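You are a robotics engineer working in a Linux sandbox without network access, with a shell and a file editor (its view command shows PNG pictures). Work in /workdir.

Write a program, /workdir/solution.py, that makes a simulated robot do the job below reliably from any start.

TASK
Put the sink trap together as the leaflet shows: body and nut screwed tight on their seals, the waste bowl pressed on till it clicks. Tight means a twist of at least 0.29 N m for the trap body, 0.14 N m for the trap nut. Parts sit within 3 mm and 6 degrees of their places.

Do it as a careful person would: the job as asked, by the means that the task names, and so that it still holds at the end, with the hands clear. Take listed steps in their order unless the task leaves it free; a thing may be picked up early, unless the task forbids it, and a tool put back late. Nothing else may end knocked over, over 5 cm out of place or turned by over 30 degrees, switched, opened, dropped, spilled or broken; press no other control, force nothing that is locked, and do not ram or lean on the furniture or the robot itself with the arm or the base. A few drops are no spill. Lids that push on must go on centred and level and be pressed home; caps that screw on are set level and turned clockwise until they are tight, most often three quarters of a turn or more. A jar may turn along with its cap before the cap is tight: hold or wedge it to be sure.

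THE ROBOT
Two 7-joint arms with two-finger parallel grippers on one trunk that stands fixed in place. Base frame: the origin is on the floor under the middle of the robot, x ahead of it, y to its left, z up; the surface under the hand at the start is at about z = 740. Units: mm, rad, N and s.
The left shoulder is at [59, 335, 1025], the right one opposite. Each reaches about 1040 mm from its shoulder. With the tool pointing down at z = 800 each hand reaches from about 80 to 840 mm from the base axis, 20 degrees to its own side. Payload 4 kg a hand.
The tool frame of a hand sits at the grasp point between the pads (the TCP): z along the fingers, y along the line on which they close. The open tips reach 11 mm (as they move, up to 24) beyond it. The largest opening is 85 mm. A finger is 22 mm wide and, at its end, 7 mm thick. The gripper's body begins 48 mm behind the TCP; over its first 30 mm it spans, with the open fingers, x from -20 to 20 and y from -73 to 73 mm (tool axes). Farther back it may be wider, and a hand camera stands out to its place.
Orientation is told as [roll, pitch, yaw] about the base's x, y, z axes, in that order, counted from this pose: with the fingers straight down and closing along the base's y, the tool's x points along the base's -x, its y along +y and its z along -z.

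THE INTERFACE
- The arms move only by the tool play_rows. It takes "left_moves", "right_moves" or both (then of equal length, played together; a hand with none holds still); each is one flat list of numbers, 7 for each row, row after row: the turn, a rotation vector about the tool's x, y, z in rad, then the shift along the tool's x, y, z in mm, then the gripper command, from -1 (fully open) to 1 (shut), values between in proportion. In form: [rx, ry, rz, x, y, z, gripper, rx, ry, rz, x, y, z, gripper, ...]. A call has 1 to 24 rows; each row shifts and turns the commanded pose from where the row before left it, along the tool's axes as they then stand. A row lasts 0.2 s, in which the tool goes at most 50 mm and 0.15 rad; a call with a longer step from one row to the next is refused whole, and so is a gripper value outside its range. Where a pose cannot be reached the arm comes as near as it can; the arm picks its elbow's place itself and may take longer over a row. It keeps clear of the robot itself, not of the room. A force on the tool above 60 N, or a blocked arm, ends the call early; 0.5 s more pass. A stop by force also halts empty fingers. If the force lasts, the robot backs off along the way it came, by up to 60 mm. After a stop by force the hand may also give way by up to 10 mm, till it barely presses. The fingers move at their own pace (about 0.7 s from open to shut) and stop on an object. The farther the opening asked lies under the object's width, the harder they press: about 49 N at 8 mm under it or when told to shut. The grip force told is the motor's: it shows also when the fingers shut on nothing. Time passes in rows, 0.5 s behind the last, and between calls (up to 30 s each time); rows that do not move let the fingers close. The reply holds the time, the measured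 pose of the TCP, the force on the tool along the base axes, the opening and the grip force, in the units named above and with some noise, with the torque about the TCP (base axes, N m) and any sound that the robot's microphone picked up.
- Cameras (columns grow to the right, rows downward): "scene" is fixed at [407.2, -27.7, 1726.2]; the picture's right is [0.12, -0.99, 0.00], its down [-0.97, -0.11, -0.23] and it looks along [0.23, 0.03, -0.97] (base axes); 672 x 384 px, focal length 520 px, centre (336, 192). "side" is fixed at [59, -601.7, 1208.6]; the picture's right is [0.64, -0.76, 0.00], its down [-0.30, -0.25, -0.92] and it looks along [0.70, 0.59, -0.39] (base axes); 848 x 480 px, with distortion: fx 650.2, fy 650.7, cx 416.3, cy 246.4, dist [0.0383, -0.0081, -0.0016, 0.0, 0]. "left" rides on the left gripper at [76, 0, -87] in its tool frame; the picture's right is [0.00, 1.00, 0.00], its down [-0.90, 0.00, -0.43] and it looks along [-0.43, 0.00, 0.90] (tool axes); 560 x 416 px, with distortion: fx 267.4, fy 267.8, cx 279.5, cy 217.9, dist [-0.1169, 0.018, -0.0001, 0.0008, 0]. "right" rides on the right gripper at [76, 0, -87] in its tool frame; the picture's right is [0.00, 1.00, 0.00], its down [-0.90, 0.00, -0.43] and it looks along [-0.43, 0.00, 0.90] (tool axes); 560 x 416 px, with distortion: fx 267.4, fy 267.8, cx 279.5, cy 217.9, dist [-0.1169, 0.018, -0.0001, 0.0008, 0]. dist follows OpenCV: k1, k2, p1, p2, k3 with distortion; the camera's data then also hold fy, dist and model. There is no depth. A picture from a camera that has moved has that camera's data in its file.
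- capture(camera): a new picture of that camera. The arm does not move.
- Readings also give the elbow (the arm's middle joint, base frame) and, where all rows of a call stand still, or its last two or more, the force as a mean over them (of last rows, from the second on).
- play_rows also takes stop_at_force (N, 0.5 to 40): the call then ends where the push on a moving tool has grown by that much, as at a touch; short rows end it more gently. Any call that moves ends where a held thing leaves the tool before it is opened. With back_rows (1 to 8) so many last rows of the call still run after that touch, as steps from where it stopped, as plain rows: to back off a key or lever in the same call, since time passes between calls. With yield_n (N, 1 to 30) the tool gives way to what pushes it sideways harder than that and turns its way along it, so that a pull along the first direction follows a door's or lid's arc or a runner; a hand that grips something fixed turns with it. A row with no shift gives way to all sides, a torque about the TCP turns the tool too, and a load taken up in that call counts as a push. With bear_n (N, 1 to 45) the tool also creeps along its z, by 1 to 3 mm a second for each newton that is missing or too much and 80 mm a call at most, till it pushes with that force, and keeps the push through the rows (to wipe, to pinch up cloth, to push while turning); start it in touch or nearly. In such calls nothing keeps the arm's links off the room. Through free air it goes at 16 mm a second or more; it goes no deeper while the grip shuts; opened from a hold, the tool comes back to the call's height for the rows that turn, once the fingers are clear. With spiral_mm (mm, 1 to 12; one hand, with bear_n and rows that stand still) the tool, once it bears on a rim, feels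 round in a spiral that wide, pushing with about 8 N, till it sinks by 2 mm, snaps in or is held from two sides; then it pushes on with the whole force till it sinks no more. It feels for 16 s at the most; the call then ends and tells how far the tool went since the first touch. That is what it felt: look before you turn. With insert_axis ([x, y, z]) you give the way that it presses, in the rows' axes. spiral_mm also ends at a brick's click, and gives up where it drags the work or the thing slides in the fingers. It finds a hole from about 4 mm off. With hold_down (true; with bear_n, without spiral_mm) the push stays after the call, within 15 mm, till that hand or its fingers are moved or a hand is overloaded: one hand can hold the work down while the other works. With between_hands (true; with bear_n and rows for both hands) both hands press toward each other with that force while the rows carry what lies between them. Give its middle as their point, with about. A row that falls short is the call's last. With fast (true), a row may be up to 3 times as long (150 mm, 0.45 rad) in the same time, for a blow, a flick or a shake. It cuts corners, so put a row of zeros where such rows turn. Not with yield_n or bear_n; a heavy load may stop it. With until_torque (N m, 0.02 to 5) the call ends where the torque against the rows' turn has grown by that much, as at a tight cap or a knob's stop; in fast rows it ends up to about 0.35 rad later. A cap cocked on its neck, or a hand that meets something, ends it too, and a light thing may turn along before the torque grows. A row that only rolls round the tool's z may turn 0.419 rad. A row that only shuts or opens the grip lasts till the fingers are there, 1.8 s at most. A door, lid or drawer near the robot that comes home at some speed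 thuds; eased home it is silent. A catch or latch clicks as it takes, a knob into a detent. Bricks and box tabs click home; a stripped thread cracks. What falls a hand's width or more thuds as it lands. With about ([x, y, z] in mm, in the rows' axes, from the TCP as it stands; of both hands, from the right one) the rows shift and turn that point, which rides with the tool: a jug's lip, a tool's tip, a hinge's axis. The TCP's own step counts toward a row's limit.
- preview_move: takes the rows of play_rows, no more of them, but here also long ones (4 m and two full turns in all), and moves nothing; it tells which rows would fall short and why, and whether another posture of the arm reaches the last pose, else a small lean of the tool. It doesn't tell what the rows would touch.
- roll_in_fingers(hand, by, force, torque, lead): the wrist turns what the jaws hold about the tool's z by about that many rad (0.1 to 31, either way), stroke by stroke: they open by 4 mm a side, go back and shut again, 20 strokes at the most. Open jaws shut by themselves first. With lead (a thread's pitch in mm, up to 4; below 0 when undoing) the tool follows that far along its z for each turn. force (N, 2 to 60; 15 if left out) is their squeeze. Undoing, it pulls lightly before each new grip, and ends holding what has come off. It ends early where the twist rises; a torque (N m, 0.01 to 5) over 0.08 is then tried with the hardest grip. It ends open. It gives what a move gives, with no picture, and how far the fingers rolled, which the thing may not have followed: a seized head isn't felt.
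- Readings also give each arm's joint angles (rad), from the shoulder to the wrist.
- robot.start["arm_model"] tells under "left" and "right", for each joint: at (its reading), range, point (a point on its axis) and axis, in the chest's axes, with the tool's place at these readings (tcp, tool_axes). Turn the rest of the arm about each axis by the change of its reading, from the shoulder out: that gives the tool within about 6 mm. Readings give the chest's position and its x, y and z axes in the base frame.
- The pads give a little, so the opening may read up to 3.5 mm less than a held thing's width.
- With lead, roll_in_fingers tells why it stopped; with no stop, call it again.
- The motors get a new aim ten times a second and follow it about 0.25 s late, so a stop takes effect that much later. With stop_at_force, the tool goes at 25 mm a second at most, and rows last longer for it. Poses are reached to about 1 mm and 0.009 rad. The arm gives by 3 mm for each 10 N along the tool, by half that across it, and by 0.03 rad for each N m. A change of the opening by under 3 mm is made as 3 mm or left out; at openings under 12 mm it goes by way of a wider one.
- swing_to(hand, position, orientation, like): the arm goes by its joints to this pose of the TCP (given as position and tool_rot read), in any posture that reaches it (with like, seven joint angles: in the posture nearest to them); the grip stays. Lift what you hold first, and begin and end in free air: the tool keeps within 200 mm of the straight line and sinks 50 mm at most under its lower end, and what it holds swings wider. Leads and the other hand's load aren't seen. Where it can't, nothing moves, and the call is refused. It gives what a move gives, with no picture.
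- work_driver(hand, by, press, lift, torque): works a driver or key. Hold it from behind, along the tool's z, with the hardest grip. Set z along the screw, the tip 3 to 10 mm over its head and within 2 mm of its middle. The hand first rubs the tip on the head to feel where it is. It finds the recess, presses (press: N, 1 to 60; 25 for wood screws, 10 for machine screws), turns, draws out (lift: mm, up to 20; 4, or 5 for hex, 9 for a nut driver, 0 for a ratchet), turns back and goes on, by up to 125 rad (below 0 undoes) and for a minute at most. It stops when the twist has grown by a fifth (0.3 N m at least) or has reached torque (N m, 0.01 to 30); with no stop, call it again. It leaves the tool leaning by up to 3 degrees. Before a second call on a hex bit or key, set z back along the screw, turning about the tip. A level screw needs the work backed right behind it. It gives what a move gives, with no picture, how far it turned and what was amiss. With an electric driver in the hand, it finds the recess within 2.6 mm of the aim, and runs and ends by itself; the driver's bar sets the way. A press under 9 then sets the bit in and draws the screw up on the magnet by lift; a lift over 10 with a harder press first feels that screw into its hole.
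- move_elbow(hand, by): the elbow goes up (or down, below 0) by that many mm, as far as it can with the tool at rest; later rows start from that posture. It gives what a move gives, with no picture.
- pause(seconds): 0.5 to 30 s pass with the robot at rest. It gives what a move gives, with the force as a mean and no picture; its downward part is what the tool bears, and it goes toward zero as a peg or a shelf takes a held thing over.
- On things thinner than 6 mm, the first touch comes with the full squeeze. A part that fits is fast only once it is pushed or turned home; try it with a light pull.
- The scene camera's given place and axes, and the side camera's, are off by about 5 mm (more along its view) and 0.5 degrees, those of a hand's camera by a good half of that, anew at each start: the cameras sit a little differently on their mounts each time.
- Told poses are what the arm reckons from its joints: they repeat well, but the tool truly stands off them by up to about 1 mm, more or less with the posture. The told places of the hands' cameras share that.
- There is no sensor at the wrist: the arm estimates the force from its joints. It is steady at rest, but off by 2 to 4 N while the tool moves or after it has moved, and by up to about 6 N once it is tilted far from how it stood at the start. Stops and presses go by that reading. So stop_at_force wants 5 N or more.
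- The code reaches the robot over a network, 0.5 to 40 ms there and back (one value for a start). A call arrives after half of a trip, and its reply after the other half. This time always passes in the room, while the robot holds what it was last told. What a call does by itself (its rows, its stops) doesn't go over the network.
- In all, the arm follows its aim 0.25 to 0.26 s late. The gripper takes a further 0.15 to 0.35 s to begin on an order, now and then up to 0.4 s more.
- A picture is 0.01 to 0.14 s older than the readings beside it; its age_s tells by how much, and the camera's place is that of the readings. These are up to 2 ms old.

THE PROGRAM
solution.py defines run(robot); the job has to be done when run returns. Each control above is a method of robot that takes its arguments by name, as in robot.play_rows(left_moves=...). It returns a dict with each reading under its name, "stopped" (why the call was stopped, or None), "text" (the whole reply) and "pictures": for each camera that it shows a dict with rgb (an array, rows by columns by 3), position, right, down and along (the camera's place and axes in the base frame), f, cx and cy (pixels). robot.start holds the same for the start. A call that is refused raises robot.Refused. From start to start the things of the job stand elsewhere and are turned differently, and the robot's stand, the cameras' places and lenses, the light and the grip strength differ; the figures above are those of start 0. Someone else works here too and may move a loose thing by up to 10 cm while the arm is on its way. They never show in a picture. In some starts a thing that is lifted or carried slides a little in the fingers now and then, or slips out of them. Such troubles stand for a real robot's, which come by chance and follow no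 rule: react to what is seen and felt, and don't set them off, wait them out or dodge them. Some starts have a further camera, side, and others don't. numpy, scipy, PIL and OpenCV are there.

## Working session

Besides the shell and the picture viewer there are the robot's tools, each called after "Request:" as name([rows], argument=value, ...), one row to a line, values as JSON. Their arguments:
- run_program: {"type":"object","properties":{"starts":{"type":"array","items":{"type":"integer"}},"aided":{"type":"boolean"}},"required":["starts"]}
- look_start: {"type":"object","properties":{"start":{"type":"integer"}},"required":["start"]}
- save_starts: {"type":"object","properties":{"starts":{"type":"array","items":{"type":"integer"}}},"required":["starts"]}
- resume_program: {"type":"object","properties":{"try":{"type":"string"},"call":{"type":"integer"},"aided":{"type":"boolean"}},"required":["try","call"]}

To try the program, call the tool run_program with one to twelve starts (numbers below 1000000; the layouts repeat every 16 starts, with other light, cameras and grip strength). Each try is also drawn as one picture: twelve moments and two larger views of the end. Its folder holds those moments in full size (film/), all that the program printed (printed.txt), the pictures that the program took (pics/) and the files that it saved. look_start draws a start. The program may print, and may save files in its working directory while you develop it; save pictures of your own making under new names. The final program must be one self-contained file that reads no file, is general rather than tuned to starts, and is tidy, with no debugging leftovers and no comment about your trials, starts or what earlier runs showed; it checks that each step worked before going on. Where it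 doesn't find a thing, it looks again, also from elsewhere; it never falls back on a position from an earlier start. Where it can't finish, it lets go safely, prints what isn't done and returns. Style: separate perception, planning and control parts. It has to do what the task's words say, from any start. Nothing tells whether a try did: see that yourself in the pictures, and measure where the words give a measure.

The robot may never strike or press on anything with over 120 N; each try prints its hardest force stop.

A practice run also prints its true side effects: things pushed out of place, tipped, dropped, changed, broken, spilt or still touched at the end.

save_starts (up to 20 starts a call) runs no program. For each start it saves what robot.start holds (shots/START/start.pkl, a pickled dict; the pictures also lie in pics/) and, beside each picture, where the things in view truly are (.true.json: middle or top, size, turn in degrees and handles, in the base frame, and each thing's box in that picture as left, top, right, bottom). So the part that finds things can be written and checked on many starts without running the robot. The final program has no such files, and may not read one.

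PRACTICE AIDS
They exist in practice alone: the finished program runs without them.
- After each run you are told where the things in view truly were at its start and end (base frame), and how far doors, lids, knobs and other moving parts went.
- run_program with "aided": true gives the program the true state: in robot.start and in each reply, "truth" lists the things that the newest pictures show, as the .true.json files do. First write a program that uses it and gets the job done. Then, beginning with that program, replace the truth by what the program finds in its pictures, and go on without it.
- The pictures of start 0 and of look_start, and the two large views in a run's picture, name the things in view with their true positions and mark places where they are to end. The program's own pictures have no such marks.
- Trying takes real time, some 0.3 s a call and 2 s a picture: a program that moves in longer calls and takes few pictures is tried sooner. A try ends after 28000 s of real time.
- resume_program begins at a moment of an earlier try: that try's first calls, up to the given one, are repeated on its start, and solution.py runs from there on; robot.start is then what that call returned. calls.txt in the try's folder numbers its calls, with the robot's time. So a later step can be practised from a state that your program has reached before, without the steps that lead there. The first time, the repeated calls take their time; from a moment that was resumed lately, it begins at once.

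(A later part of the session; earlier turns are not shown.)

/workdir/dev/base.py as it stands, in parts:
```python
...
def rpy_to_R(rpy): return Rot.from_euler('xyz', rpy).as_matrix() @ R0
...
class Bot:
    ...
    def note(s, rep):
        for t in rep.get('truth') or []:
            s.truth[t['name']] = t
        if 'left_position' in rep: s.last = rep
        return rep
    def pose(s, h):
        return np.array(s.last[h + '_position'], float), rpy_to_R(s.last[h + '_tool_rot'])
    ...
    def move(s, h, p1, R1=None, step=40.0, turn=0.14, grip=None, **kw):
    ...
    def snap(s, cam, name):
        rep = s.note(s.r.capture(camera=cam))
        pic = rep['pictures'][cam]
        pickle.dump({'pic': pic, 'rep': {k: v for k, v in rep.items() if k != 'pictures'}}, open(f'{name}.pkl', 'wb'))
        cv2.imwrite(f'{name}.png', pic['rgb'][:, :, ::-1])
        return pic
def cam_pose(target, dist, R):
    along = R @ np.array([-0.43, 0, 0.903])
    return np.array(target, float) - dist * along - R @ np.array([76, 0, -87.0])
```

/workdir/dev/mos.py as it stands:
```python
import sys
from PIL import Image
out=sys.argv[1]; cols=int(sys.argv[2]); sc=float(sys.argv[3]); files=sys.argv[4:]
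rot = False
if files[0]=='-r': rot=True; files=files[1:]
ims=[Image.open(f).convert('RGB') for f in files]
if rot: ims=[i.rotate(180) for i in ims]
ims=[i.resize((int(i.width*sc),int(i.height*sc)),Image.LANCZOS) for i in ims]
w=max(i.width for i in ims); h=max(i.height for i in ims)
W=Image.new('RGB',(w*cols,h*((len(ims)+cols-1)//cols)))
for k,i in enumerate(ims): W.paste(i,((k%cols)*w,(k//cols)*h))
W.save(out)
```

View /workdir/view/a.png

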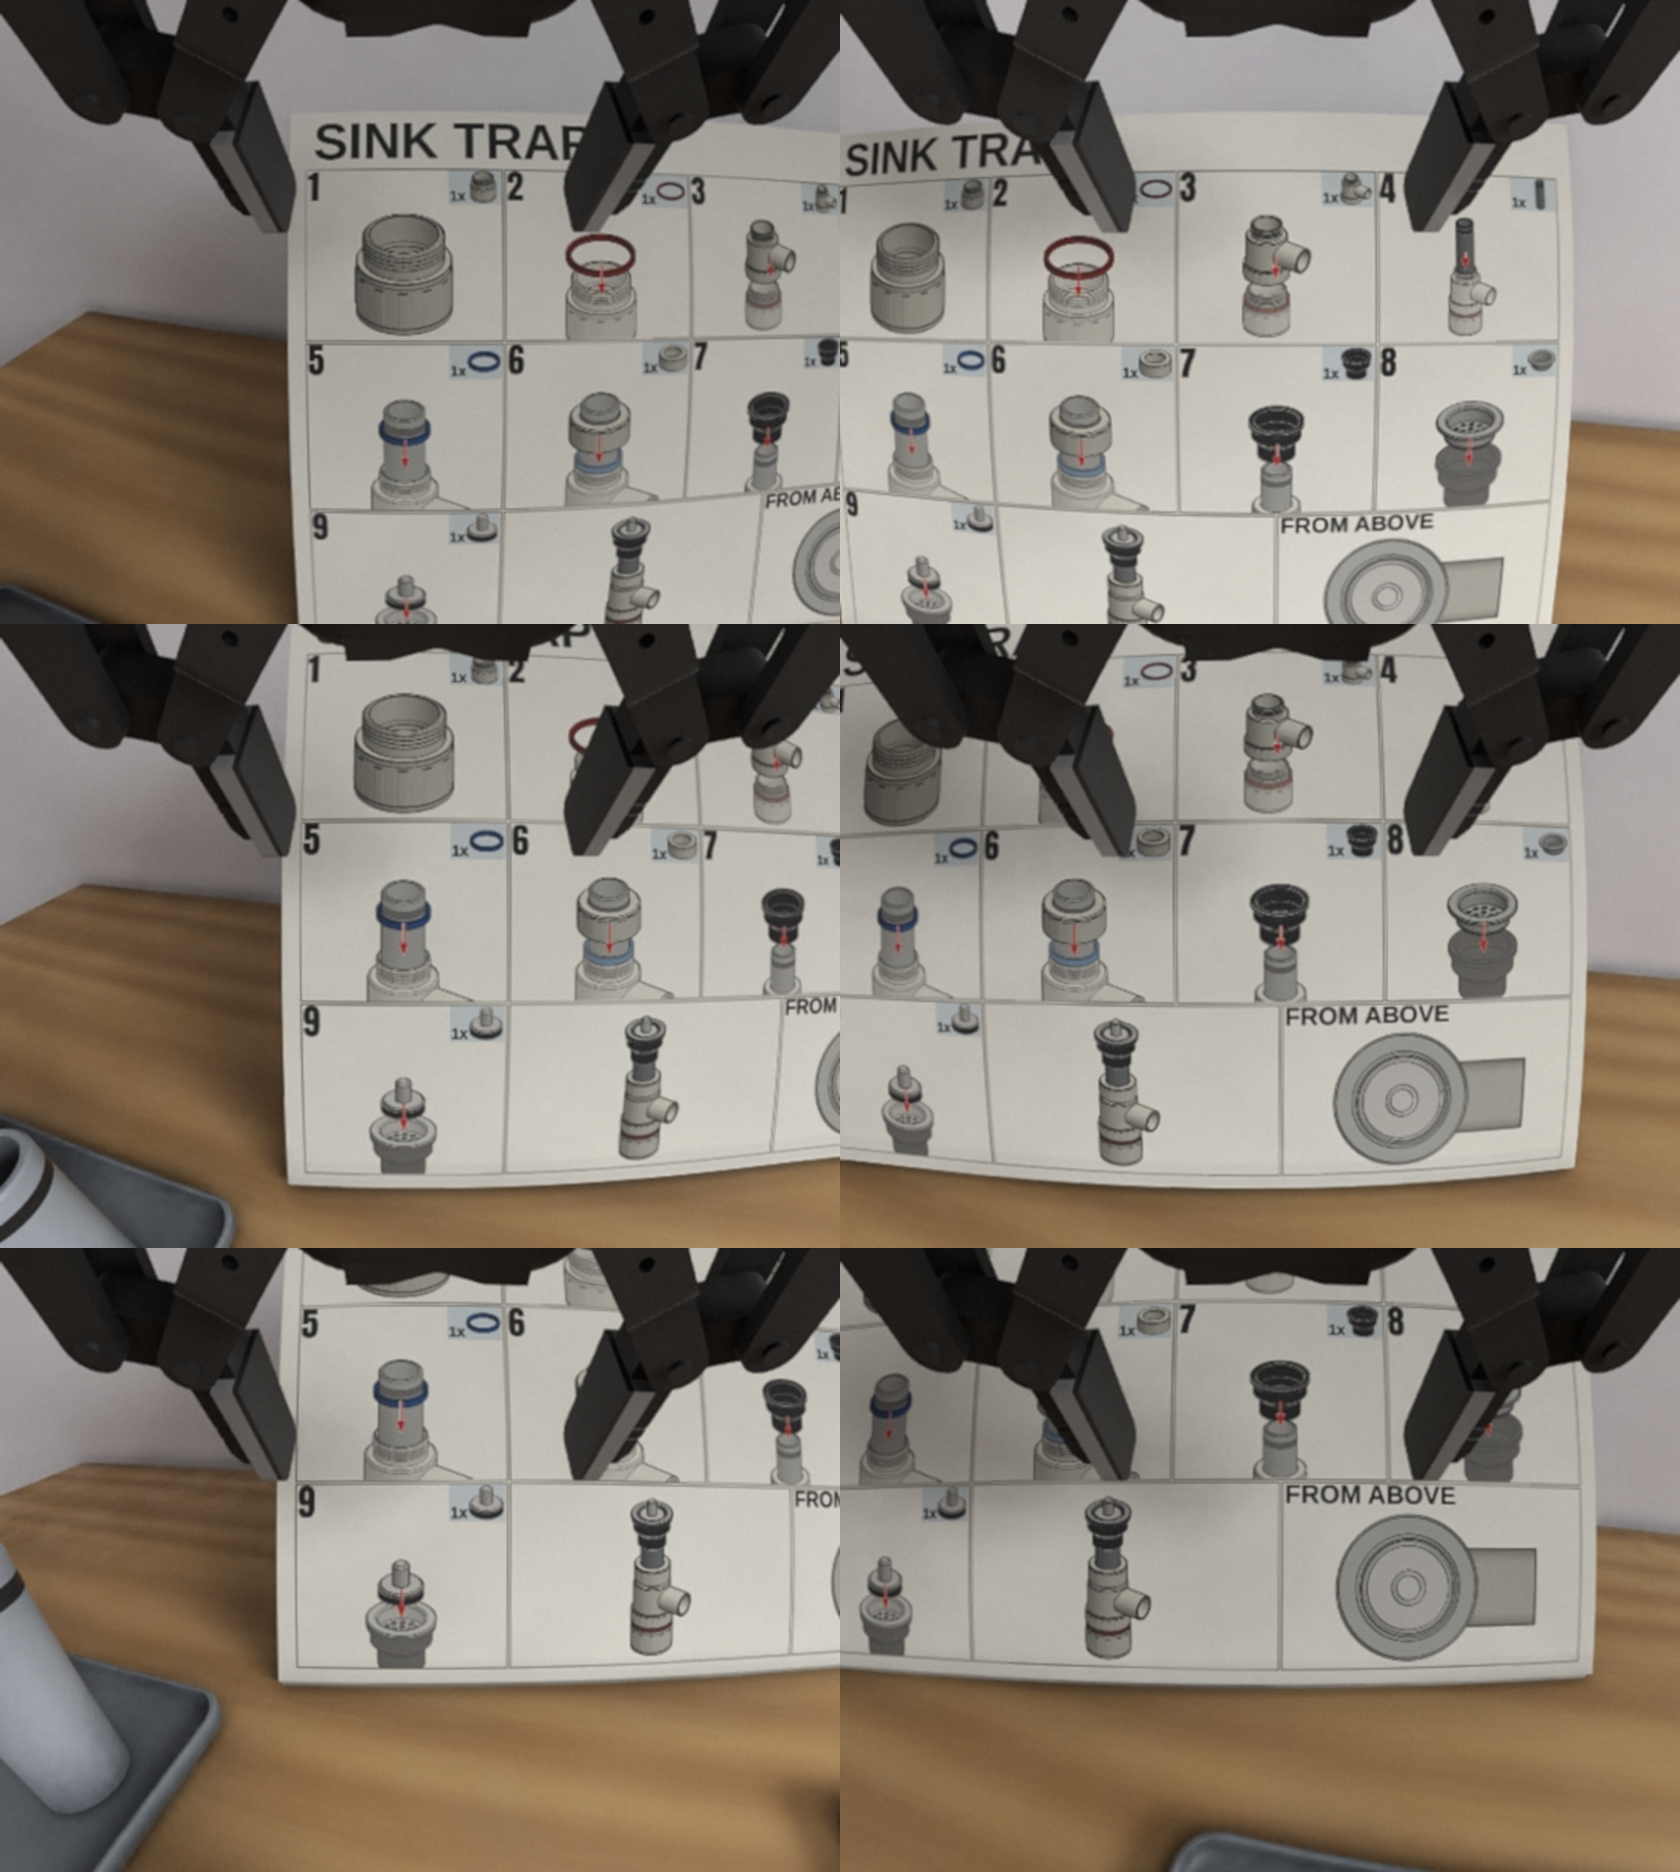

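```bash
cd /workdir; cat > dev/e2.py <<'EOF'
def run(robot):
    b = Bot(robot)
    T = dict(b.truth)
    Rd = rpy_to_R([0, 0, 0])
    for h, names in (('left', ['trap cup', 'cup seal', 'pipe seal', 'trap body', 'dip pipe']), ('right', ['trap nut', 'waste stopper', 'waste bowl', 'waste strainer'])):
        for n in names:
            t = T[n]; c = np.array(t['centre']); top = t['foot_top_z'][1]
            z = max(top + 25, 790)
            if n in ('cup seal', 'pipe seal'): z = 800
            p = b.pose(h)[0]
            b.move(h, [p[0], p[1], 900], Rd)
            b.move(h, [c[0], c[1], 900], Rd)
            b.move(h, [c[0], c[1], z], Rd)
            b.snap(h, n.replace(' ', '_') + '_a')
            R = rpy_to_R([0, 0.44, 0])
            b.move(h, [c[0], c[1], 900], Rd)
            if n in ('cup seal', 'pipe seal'): R = rpy_to_R([0, 0.44, np.pi/2 if n == 'cup seal' else -np.pi/2]) 
            R = rpy_to_R([0, 0.3, 0])
            pc = np.array([c[0], c[1], max(top + 150, 1010 if n in ('cup seal', 'pipe seal', 'trap body') else 0)])
            b.move(h, pc - R @ np.array([76, 0, -87.]) + [0, 0, 0], R)
            b.snap(h, n.replace(' ', '_') + '_b')
        p = b.pose(h)[0]
        b.move(h, [p[0], p[1], 950], Rd)
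        b.move(h, [450, 300 if h == 'left' else -300, 1000], Rd)
    # side views
    for h, names in (('left', ['trap cup', 'cup seal', 'pipe seal', 'trap body', 'dip pipe']), ('right', ['trap nut', 'waste stopper', 'waste bowl', 'waste strainer'])):
        for n in names:
            t = T[n]; c = np.array(t['centre'])
            R = rpy_to_R([0, -0.55, 0])
            p = cam_pose(c, 165, R)
            p[2] = max(p[2], 785 if n not in ('trap body', 'dip pipe', 'waste bowl', 'waste strainer') else 805)
            if n in ('trap body', 'dip pipe', 'trap cup'): p[0] = min(p[0], c[0] - 60)
            q = b.pose(h)[0]
            b.move(h, [q[0], q[1], 900], R)
            b.move(h, [p[0], p[1], 900], R)
            b.move(h, p, R)
            b.snap(h, n.replace(' ', '_') + '_c')
        p = b.pose(h)[0]
        b.move(h, [p[0], p[1], 950], Rd)
        b.move(h, [450, 300 if h == 'left' else -300, 1000], Rd)
EOF
cat dev/base.py dev/e2.py > solution.py
```

```text
(no output)
```

Request:
run_program(starts=[3], aided=true)

```text
start 3: the program ran to its end; ended at 127 s after 107 calls; force stops 0; side effects: none; picture: runs/004_start3/film.png
truly, at the start (base frame, mm): trap cup middle [625.0, 40.0, 767.0], turned 70.0 degrees; cup seal middle [587.0, 227.0, 754.0], turned -90.0 degrees; dip pipe middle [687.0, 213.0, 794.0], turned -90.0 degrees; pipe seal middle [587.0, 323.0, 755.0], turned -90.0 degrees; waste strainer middle [683.0, -129.0, 752.0], turned -90.0 degrees; waste stopper middle [587.0, -223.0, 760.0], turned -90.0 degrees; trap body middle [679.0, 308.0, 781.0], turned -90.0 degrees; trap nut middle [587.0, -127.0, 755.0], turned -90.0 degrees; waste bowl middle [683.0, -221.0, 765.0], turned -90.0 degrees; parts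 tray middle [635.0, -175.0, 746.0], turned -90.0 degrees; parts tray middle [635.0, 275.0, 746.0], turned -90.0 degrees; leaflet middle [889.0, -25.0, 873.0], turned -78.0 degrees
truly, at the end (base frame, mm): trap cup middle [625.0, 40.0, 767.0], turned 70.0 degrees; cup seal middle [587.0, 227.0, 754.0], turned -90.0 degrees; dip pipe middle [687.0, 213.0, 794.0], turned -90.0 degrees; pipe seal middle [587.0, 323.0, 755.0], turned -90.0 degrees; waste strainer middle [683.0, -129.0, 752.0], turned -90.0 degrees; waste stopper middle [587.0, -223.0, 760.0], turned -90.0 degrees; trap body middle [679.0, 308.0, 781.0], turned -90.0 degrees; trap nut middle [587.0, -127.0, 755.0], turned -90.0 degrees; waste bowl middle [683.0, -221.0, 765.0], turned -90.0 degrees; parts tray middle [635.0, 275.0, 746.0], turned -90.0 degrees; parts tray middle [635.0, -175.0, 746.0], turned -90.0 degrees
, -0.7, -0.3] None
left move [559.1 226.3 900. ] err [0.4 0.2 0.4] [0.008 0.001 0.003] F [-0.7, -0.5, -1.0] None
left move [558.9 323.  900. ] err [ 0.2 -0.4 -0.8] [-0.008 -0.002 -0.009] F [-0.8, -1.3, -1.1] None
left move [558.9 323.  810.5] err [ 0.2  0.8 -0.8] [ 0.003 -0.002  0.003] F [-0.1, 0.0, 0.5] None
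left move [559.1 323.8 900. ] err [ 0.2 -0.2 -0.6] [ 0.003 -0.002  0.005] F [-1.7, -1.1, -1.0] None
left move [619. 308. 900.] err [-0.1  0.1 -0.4] [-0.004  0.007 -0.006] F [-1.7, 0.2, -1.4] None
left move [619.  308.  836.5] err [0.3 0.5 1.4] [ 0.002 -0.003 -0.003] F [-1.0, -0.4, -1.1] None
left move [619.3 308.5 900. ] err [-0.4 -0.3  0.3] [ 0.    -0.002  0.005] F [-1.6, 0.5, -1.7] None
left move [627. 213. 900.] err [ 0.8 -0.5 -0.1] [ 0.002 -0.     0.   ] F [-0.4, -0.1, -0.7] None
left move [627.  213.  849.5] err [0. 0. 0.] [-0.    -0.001 -0.003] F [-0.6, -0.7, -0.7] None
left move [627. 213. 950.] err [0.7 0.6 0.4] [-0.003  0.006  0.   ] F [-0.8, 0.2, -0.5] None
left move [ 450.  300. 1000.] err [-1.1  0.2 -0.9] [-0.002 -0.007  0.002] F [0.6, -0.5, -1.1] None
right move [ 450.4 -299.9  900. ] err [0.3 0.2 1. ] [-0.004 -0.005  0.004] F [0.7, 1.7, 1.5] None
right move [ 558.9 -127.   900. ] err [ 0.7 -0.9 -1. ] [ 0.003  0.006 -0.008] F [0.5, 0.1, 0.6] None
right move [ 558.9 -127.   810.5] err [ 0.5 -0.2 -0.2] [ 0.002 -0.003  0.001] F [0.6, 0.1, 1.0] None
right move [ 559.4 -127.2  900. ] err [ 0.4 -0.4 -0.1] [ 0.002 -0.001  0.001] F [-0.3, 1.0, 0.2] None
right move [ 558.9 -223.   900. ] err [-0.5 -0.3 -0.2] [ 0.002 -0.001  0.001] F [0.2, 1.5, 1.1] None
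right move [ 558.9 -223.   815.5] err [ 0.4 -0.4  1.1] [-0.006  0.002  0.   ] F [0.2, 1.8, 1.1] None
right move [ 559.3 -223.4  900. ] err [-0.4  1.2 -0.8] [ 0.002 -0.002  0.001] F [0.2, 0.9, 0.7] None
right move [ 654.9 -221.   900. ] err [ 0.3 -0.5 -0.1] [0.002 0.002 0.001] F [-0.4, 1.1, 1.2] None
right move [ 654.9 -221.   820.5] err [-0.8 -0.9  0.8] [-0.002  0.    -0.002] F [1.0, 0.7, 0.8] None
right move [ 654.1 -221.9  900. ] err [ 0.7  0.6 -0.8] [-0.002  0.    -0.002] F [-0.4, 1.2, 0.4] None
right move [ 654.9 -129.   900. ] err [ 0.4 -0.4  1.9] [-0.002  0.    -0.002] F [-1.0, 1.5, -0.1] None
right move [ 654.9 -129.   807.5] err [-0.4  1.4 -0.5] [-0.    -0.    -0.001] F [-0.2, -0.6, 1.4] None
right move [ 654.5 -127.6  950. ] err [ 0.6 -0.9 -0.8] [-0.     0.003  0.002] F [-0.7, 1.5, 1.2] None
right move [ 450. -300. 1000.] err [ 0.4 -0.3 -0.6] [ 0.002 -0.003  0.002] F [-0.7, 1.6, 0.4] None
```

```bash
cd /workdir/runs/004_start3; python3 ../../dev/mos.py ../../view/a.png 3 1.0 -r *_a.png;  python3 ../../dev/mos.py ../../view/b.png 3 1.0 -r *_b.png;  python3 ../../dev/mos.py ../../view/c.png 3 1.0 -r *_c.png; ls *_a.png
```

```text
cup_seal_a.png
dip_pipe_a.png
pipe_seal_a.png
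trap_body_a.png
trap_cup_a.png
trap_nut_a.png
waste_bowl_a.png
waste_stopper_a.png
waste_strainer_a.png
```

View /workdir/view/a.png

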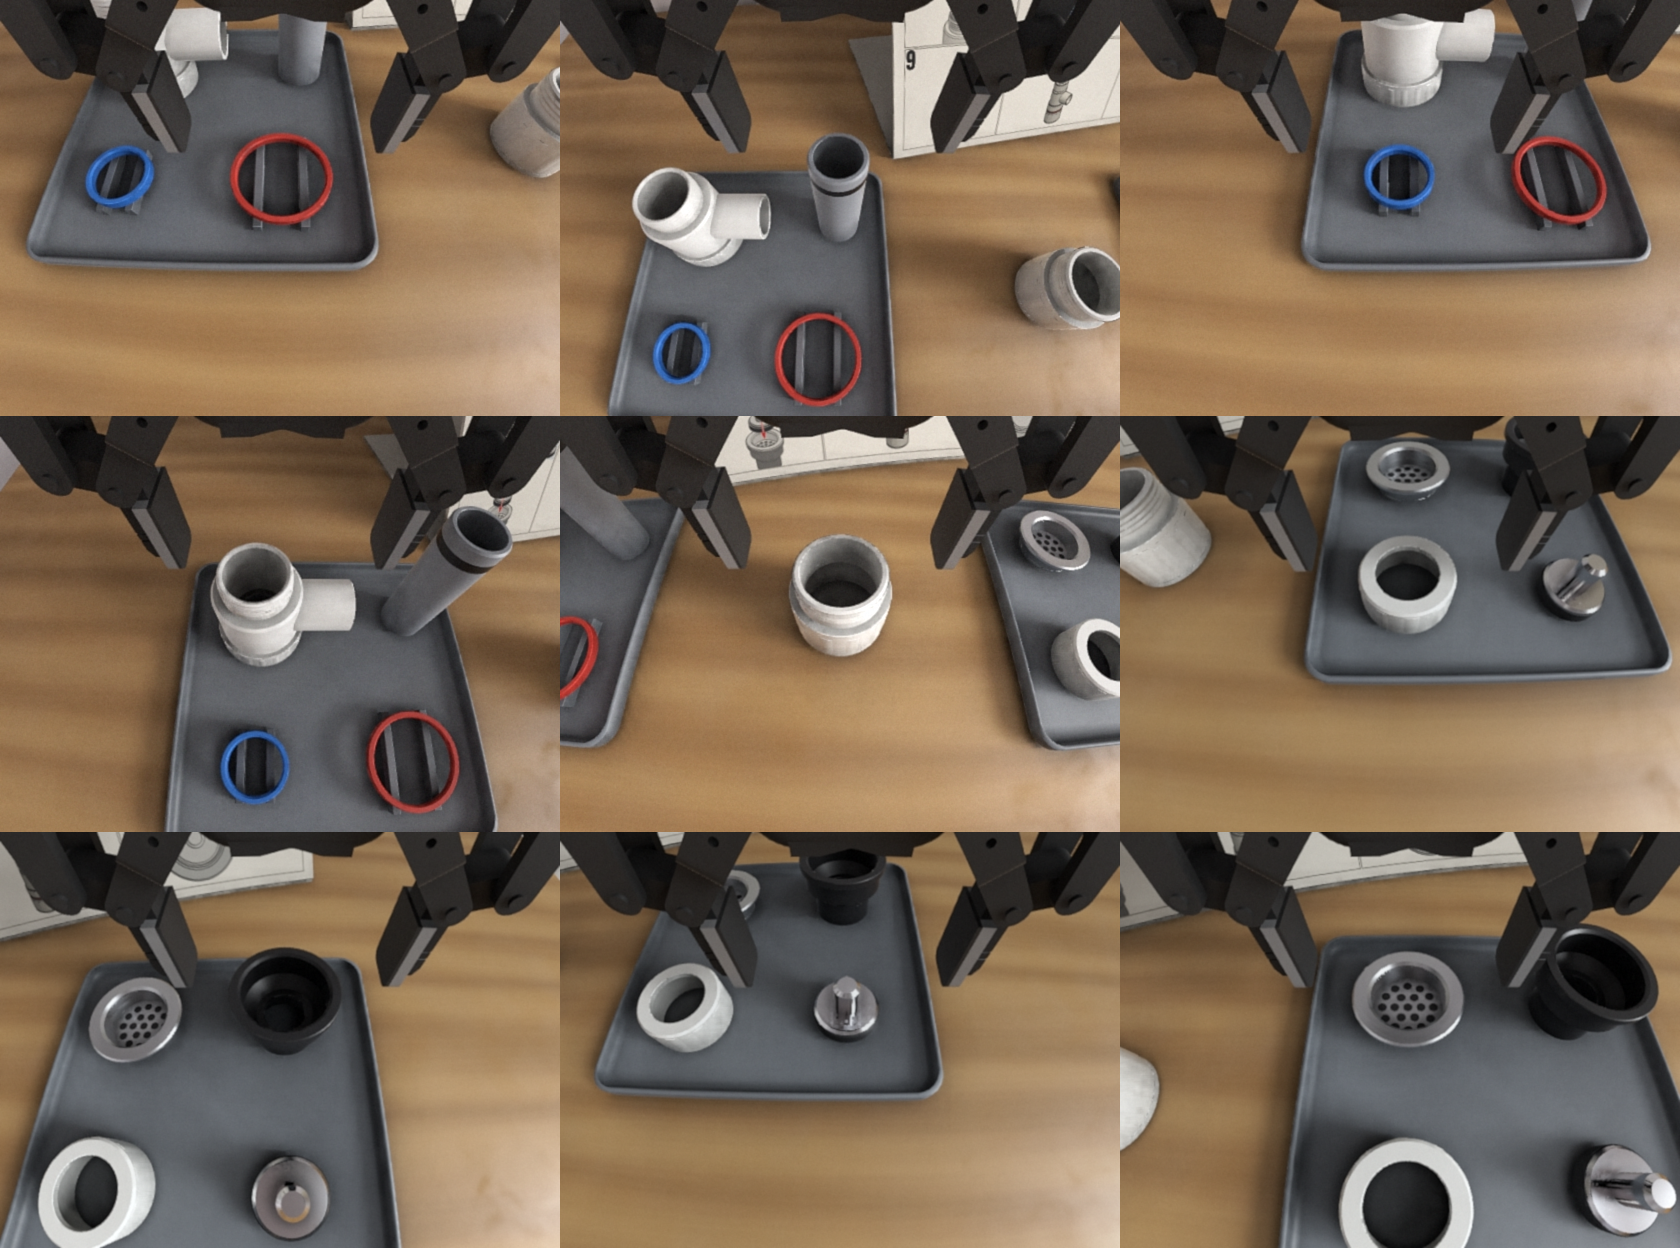

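View /workdir/view/b.png

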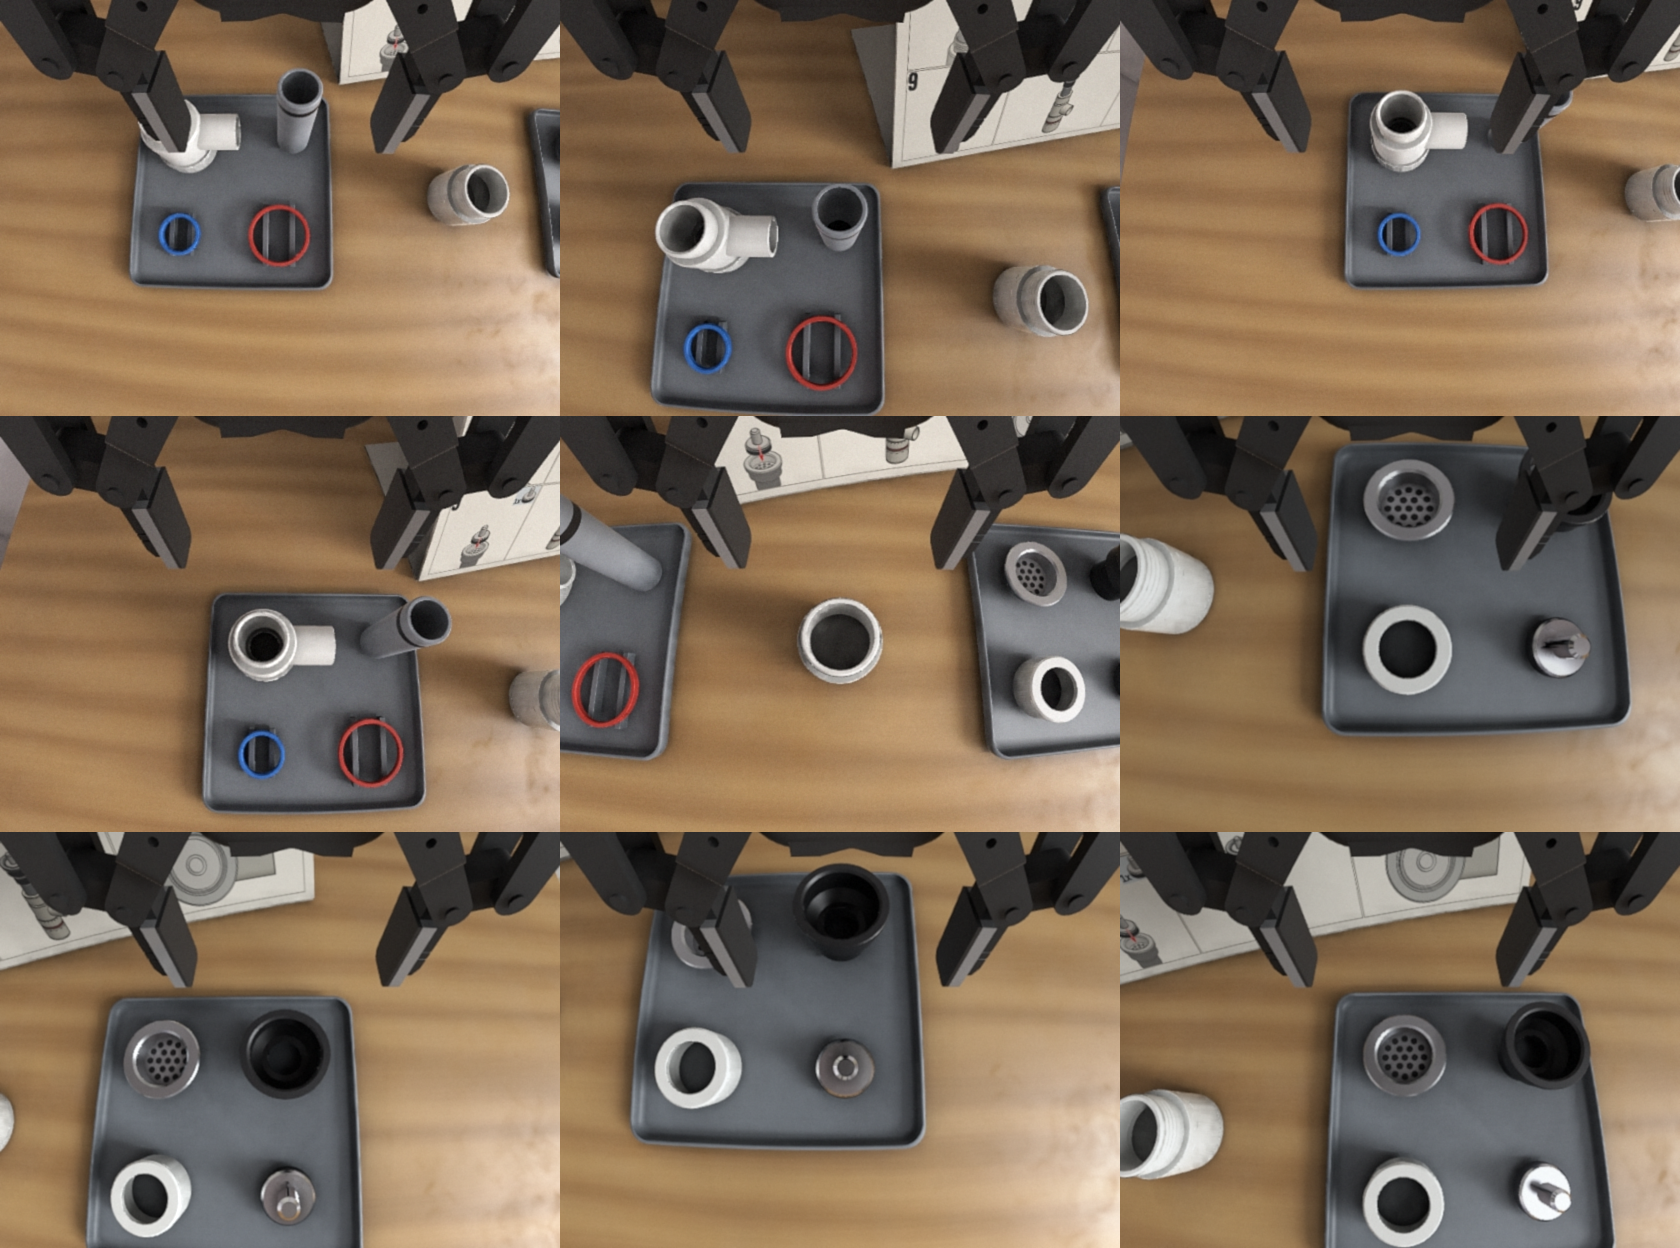

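View /workdir/view/c.png

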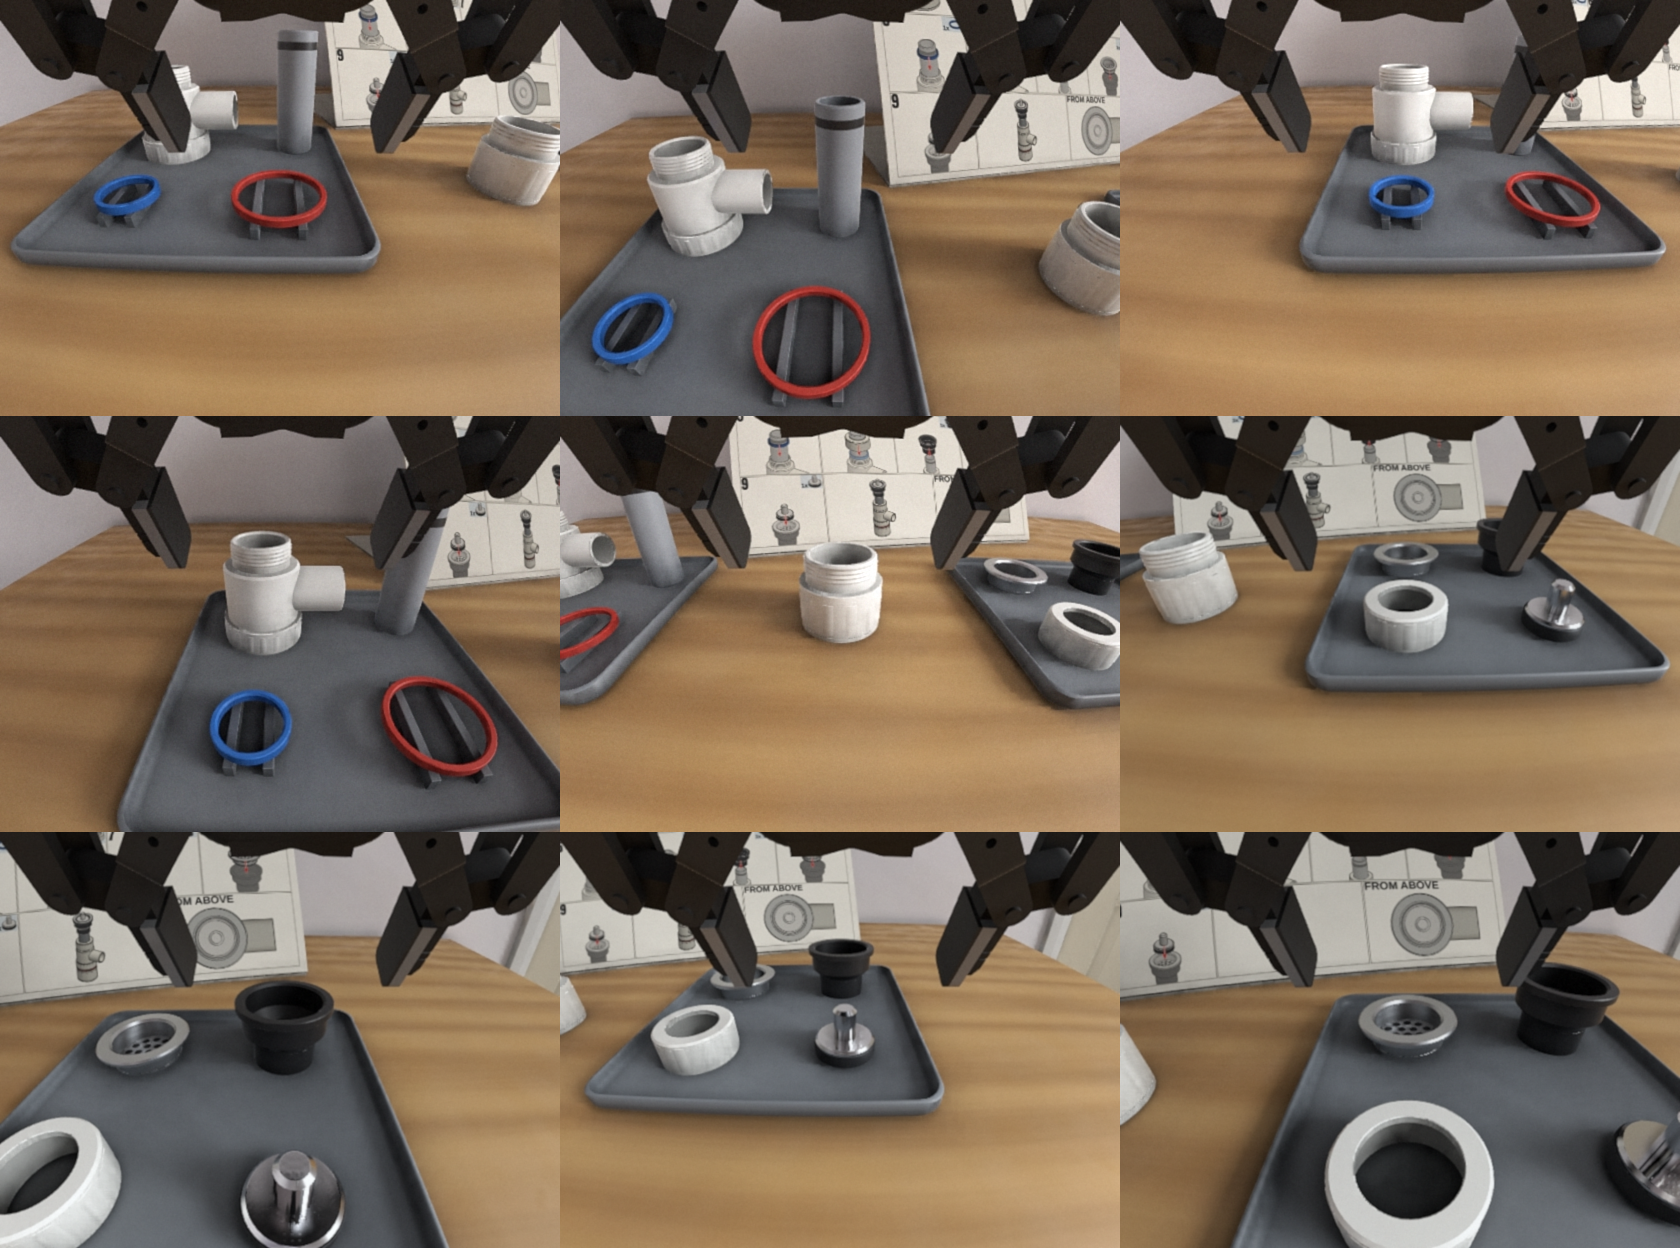

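```bash
cd /workdir; cat > dev/geo.py <<'EOF'
import numpy as np, cv2, pickle
def project(pic, P):
    d = np.asarray(P, float) - np.asarray(pic['position'])
    z = d @ np.asarray(pic['along']); x = d @ np.asarray(pic['right']) / z; y = d @ np.asarray(pic['down']) / z
    if 'dist' in pic:
        k1, k2, p1, p2, k3 = pic['dist']; r2 = x * x + y * y
        g = 1 + r2 * (k1 + r2 * (k2 + r2 * k3))
        x, y = x * g + 2 * p1 * x * y + p2 * (r2 + 2 * x * x), y * g + p1 * (r2 + 2 * y * y) + 2 * p2 * x * y
    return np.stack([pic['cx'] + pic['f'] * x, pic['cy'] + pic.get('fy', pic['f']) * y], -1)
def plane_view(pic, o, u, v, ur, vr, s=6, gamma=1.0, grid=10):
    U, V = np.meshgrid(np.arange(ur[0], ur[1], 1 / s), np.arange(vr[1], vr[0], -1 / s))
    P = np.asarray(o, float) + U[..., None] * np.asarray(u) + V[..., None] * np.asarray(v)
    px = project(pic, P).astype(np.float32)
    im = cv2.remap(pic['rgb'], px[..., 0], px[..., 1], cv2.INTER_CUBIC)
    im = (255 * (im / 255.) ** gamma).astype(np.uint8)
    if grid:
        ov = im.copy()
        for a in range(int(np.ceil(ur[0] / grid)) * grid, int(ur[1]), grid):
            x = int(round((a - ur[0]) * s)); cv2.line(ov, (x, 0), (x, im.shape[0]), (0, 255, 0), 1); cv2.putText(im, str(a), (x + 1, 10), 0, 0.35, (255, 255, 0), 1); cv2.putText(ov, str(a), (x + 1, 10), 0, 0.35, (255, 255, 0), 1)
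        for a in range(int(np.ceil(vr[0] / grid)) * grid, int(vr[1]), grid):
            y = int(round((vr[1] - a) * s)); cv2.line(ov, (0, y), (im.shape[1], y), (0, 255, 0), 1); cv2.putText(im, str(a), (1, y - 1), 0, 0.35, (255, 255, 0), 1); cv2.putText(ov, str(a), (1, y - 1), 0, 0.35, (255, 255, 0), 1)
        im = cv2.addWeighted(im, 0.75, ov, 0.25, 0)
    return im
def load(f): return pickle.load(open(f, 'rb'))['pic']
EOF
cat > dev/m1.py <<'EOF'
import sys; sys.path.insert(0,'dev')
from geo import *
from PIL import Image
C={'trap_cup':(625,40,740,54),'cup_seal':(587,227,752,5),'pipe_seal':(587,323,752,6),'trap_body':(679,321.5,744,74),'dip_pipe':(687,213,744,100),'trap_nut':(587,-127,744,22),'waste_stopper':(587,-223,744,32),'waste_bowl':(683,-221,744,42),'waste_strainer':(683,-129,744,17)}
ims=[];ims2=[]
for n,(x,y,z,h) in C.items():
    pic=load(f'runs/004_start3/{n}_c.pkl')
    g=0.5 if n=='waste_bowl' else 1
    ims.append(plane_view(pic,(x,y,z),(0,-1,0),(0,0,1),(-45,45),(-15,85) if h<90 else (15,115),6,g))
    pic=load(f'runs/004_start3/{n}_b.pkl')
    ims2.append(plane_view(pic,(x,y,z+h),(0,-1,0),(1,0,0),(-40,40),(-40,40),7,g))
Image.fromarray(np.vstack([np.hstack(ims[i:i+3]) for i in (0,3,6)])).save('view/a.png')
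Image.fromarray(np.vstack([np.hstack(ims2[i:i+3]) for i in (0,3,6)])).save('view/b.png')
EOF
python3 dev/m1.py
```

```text
(no output)
```

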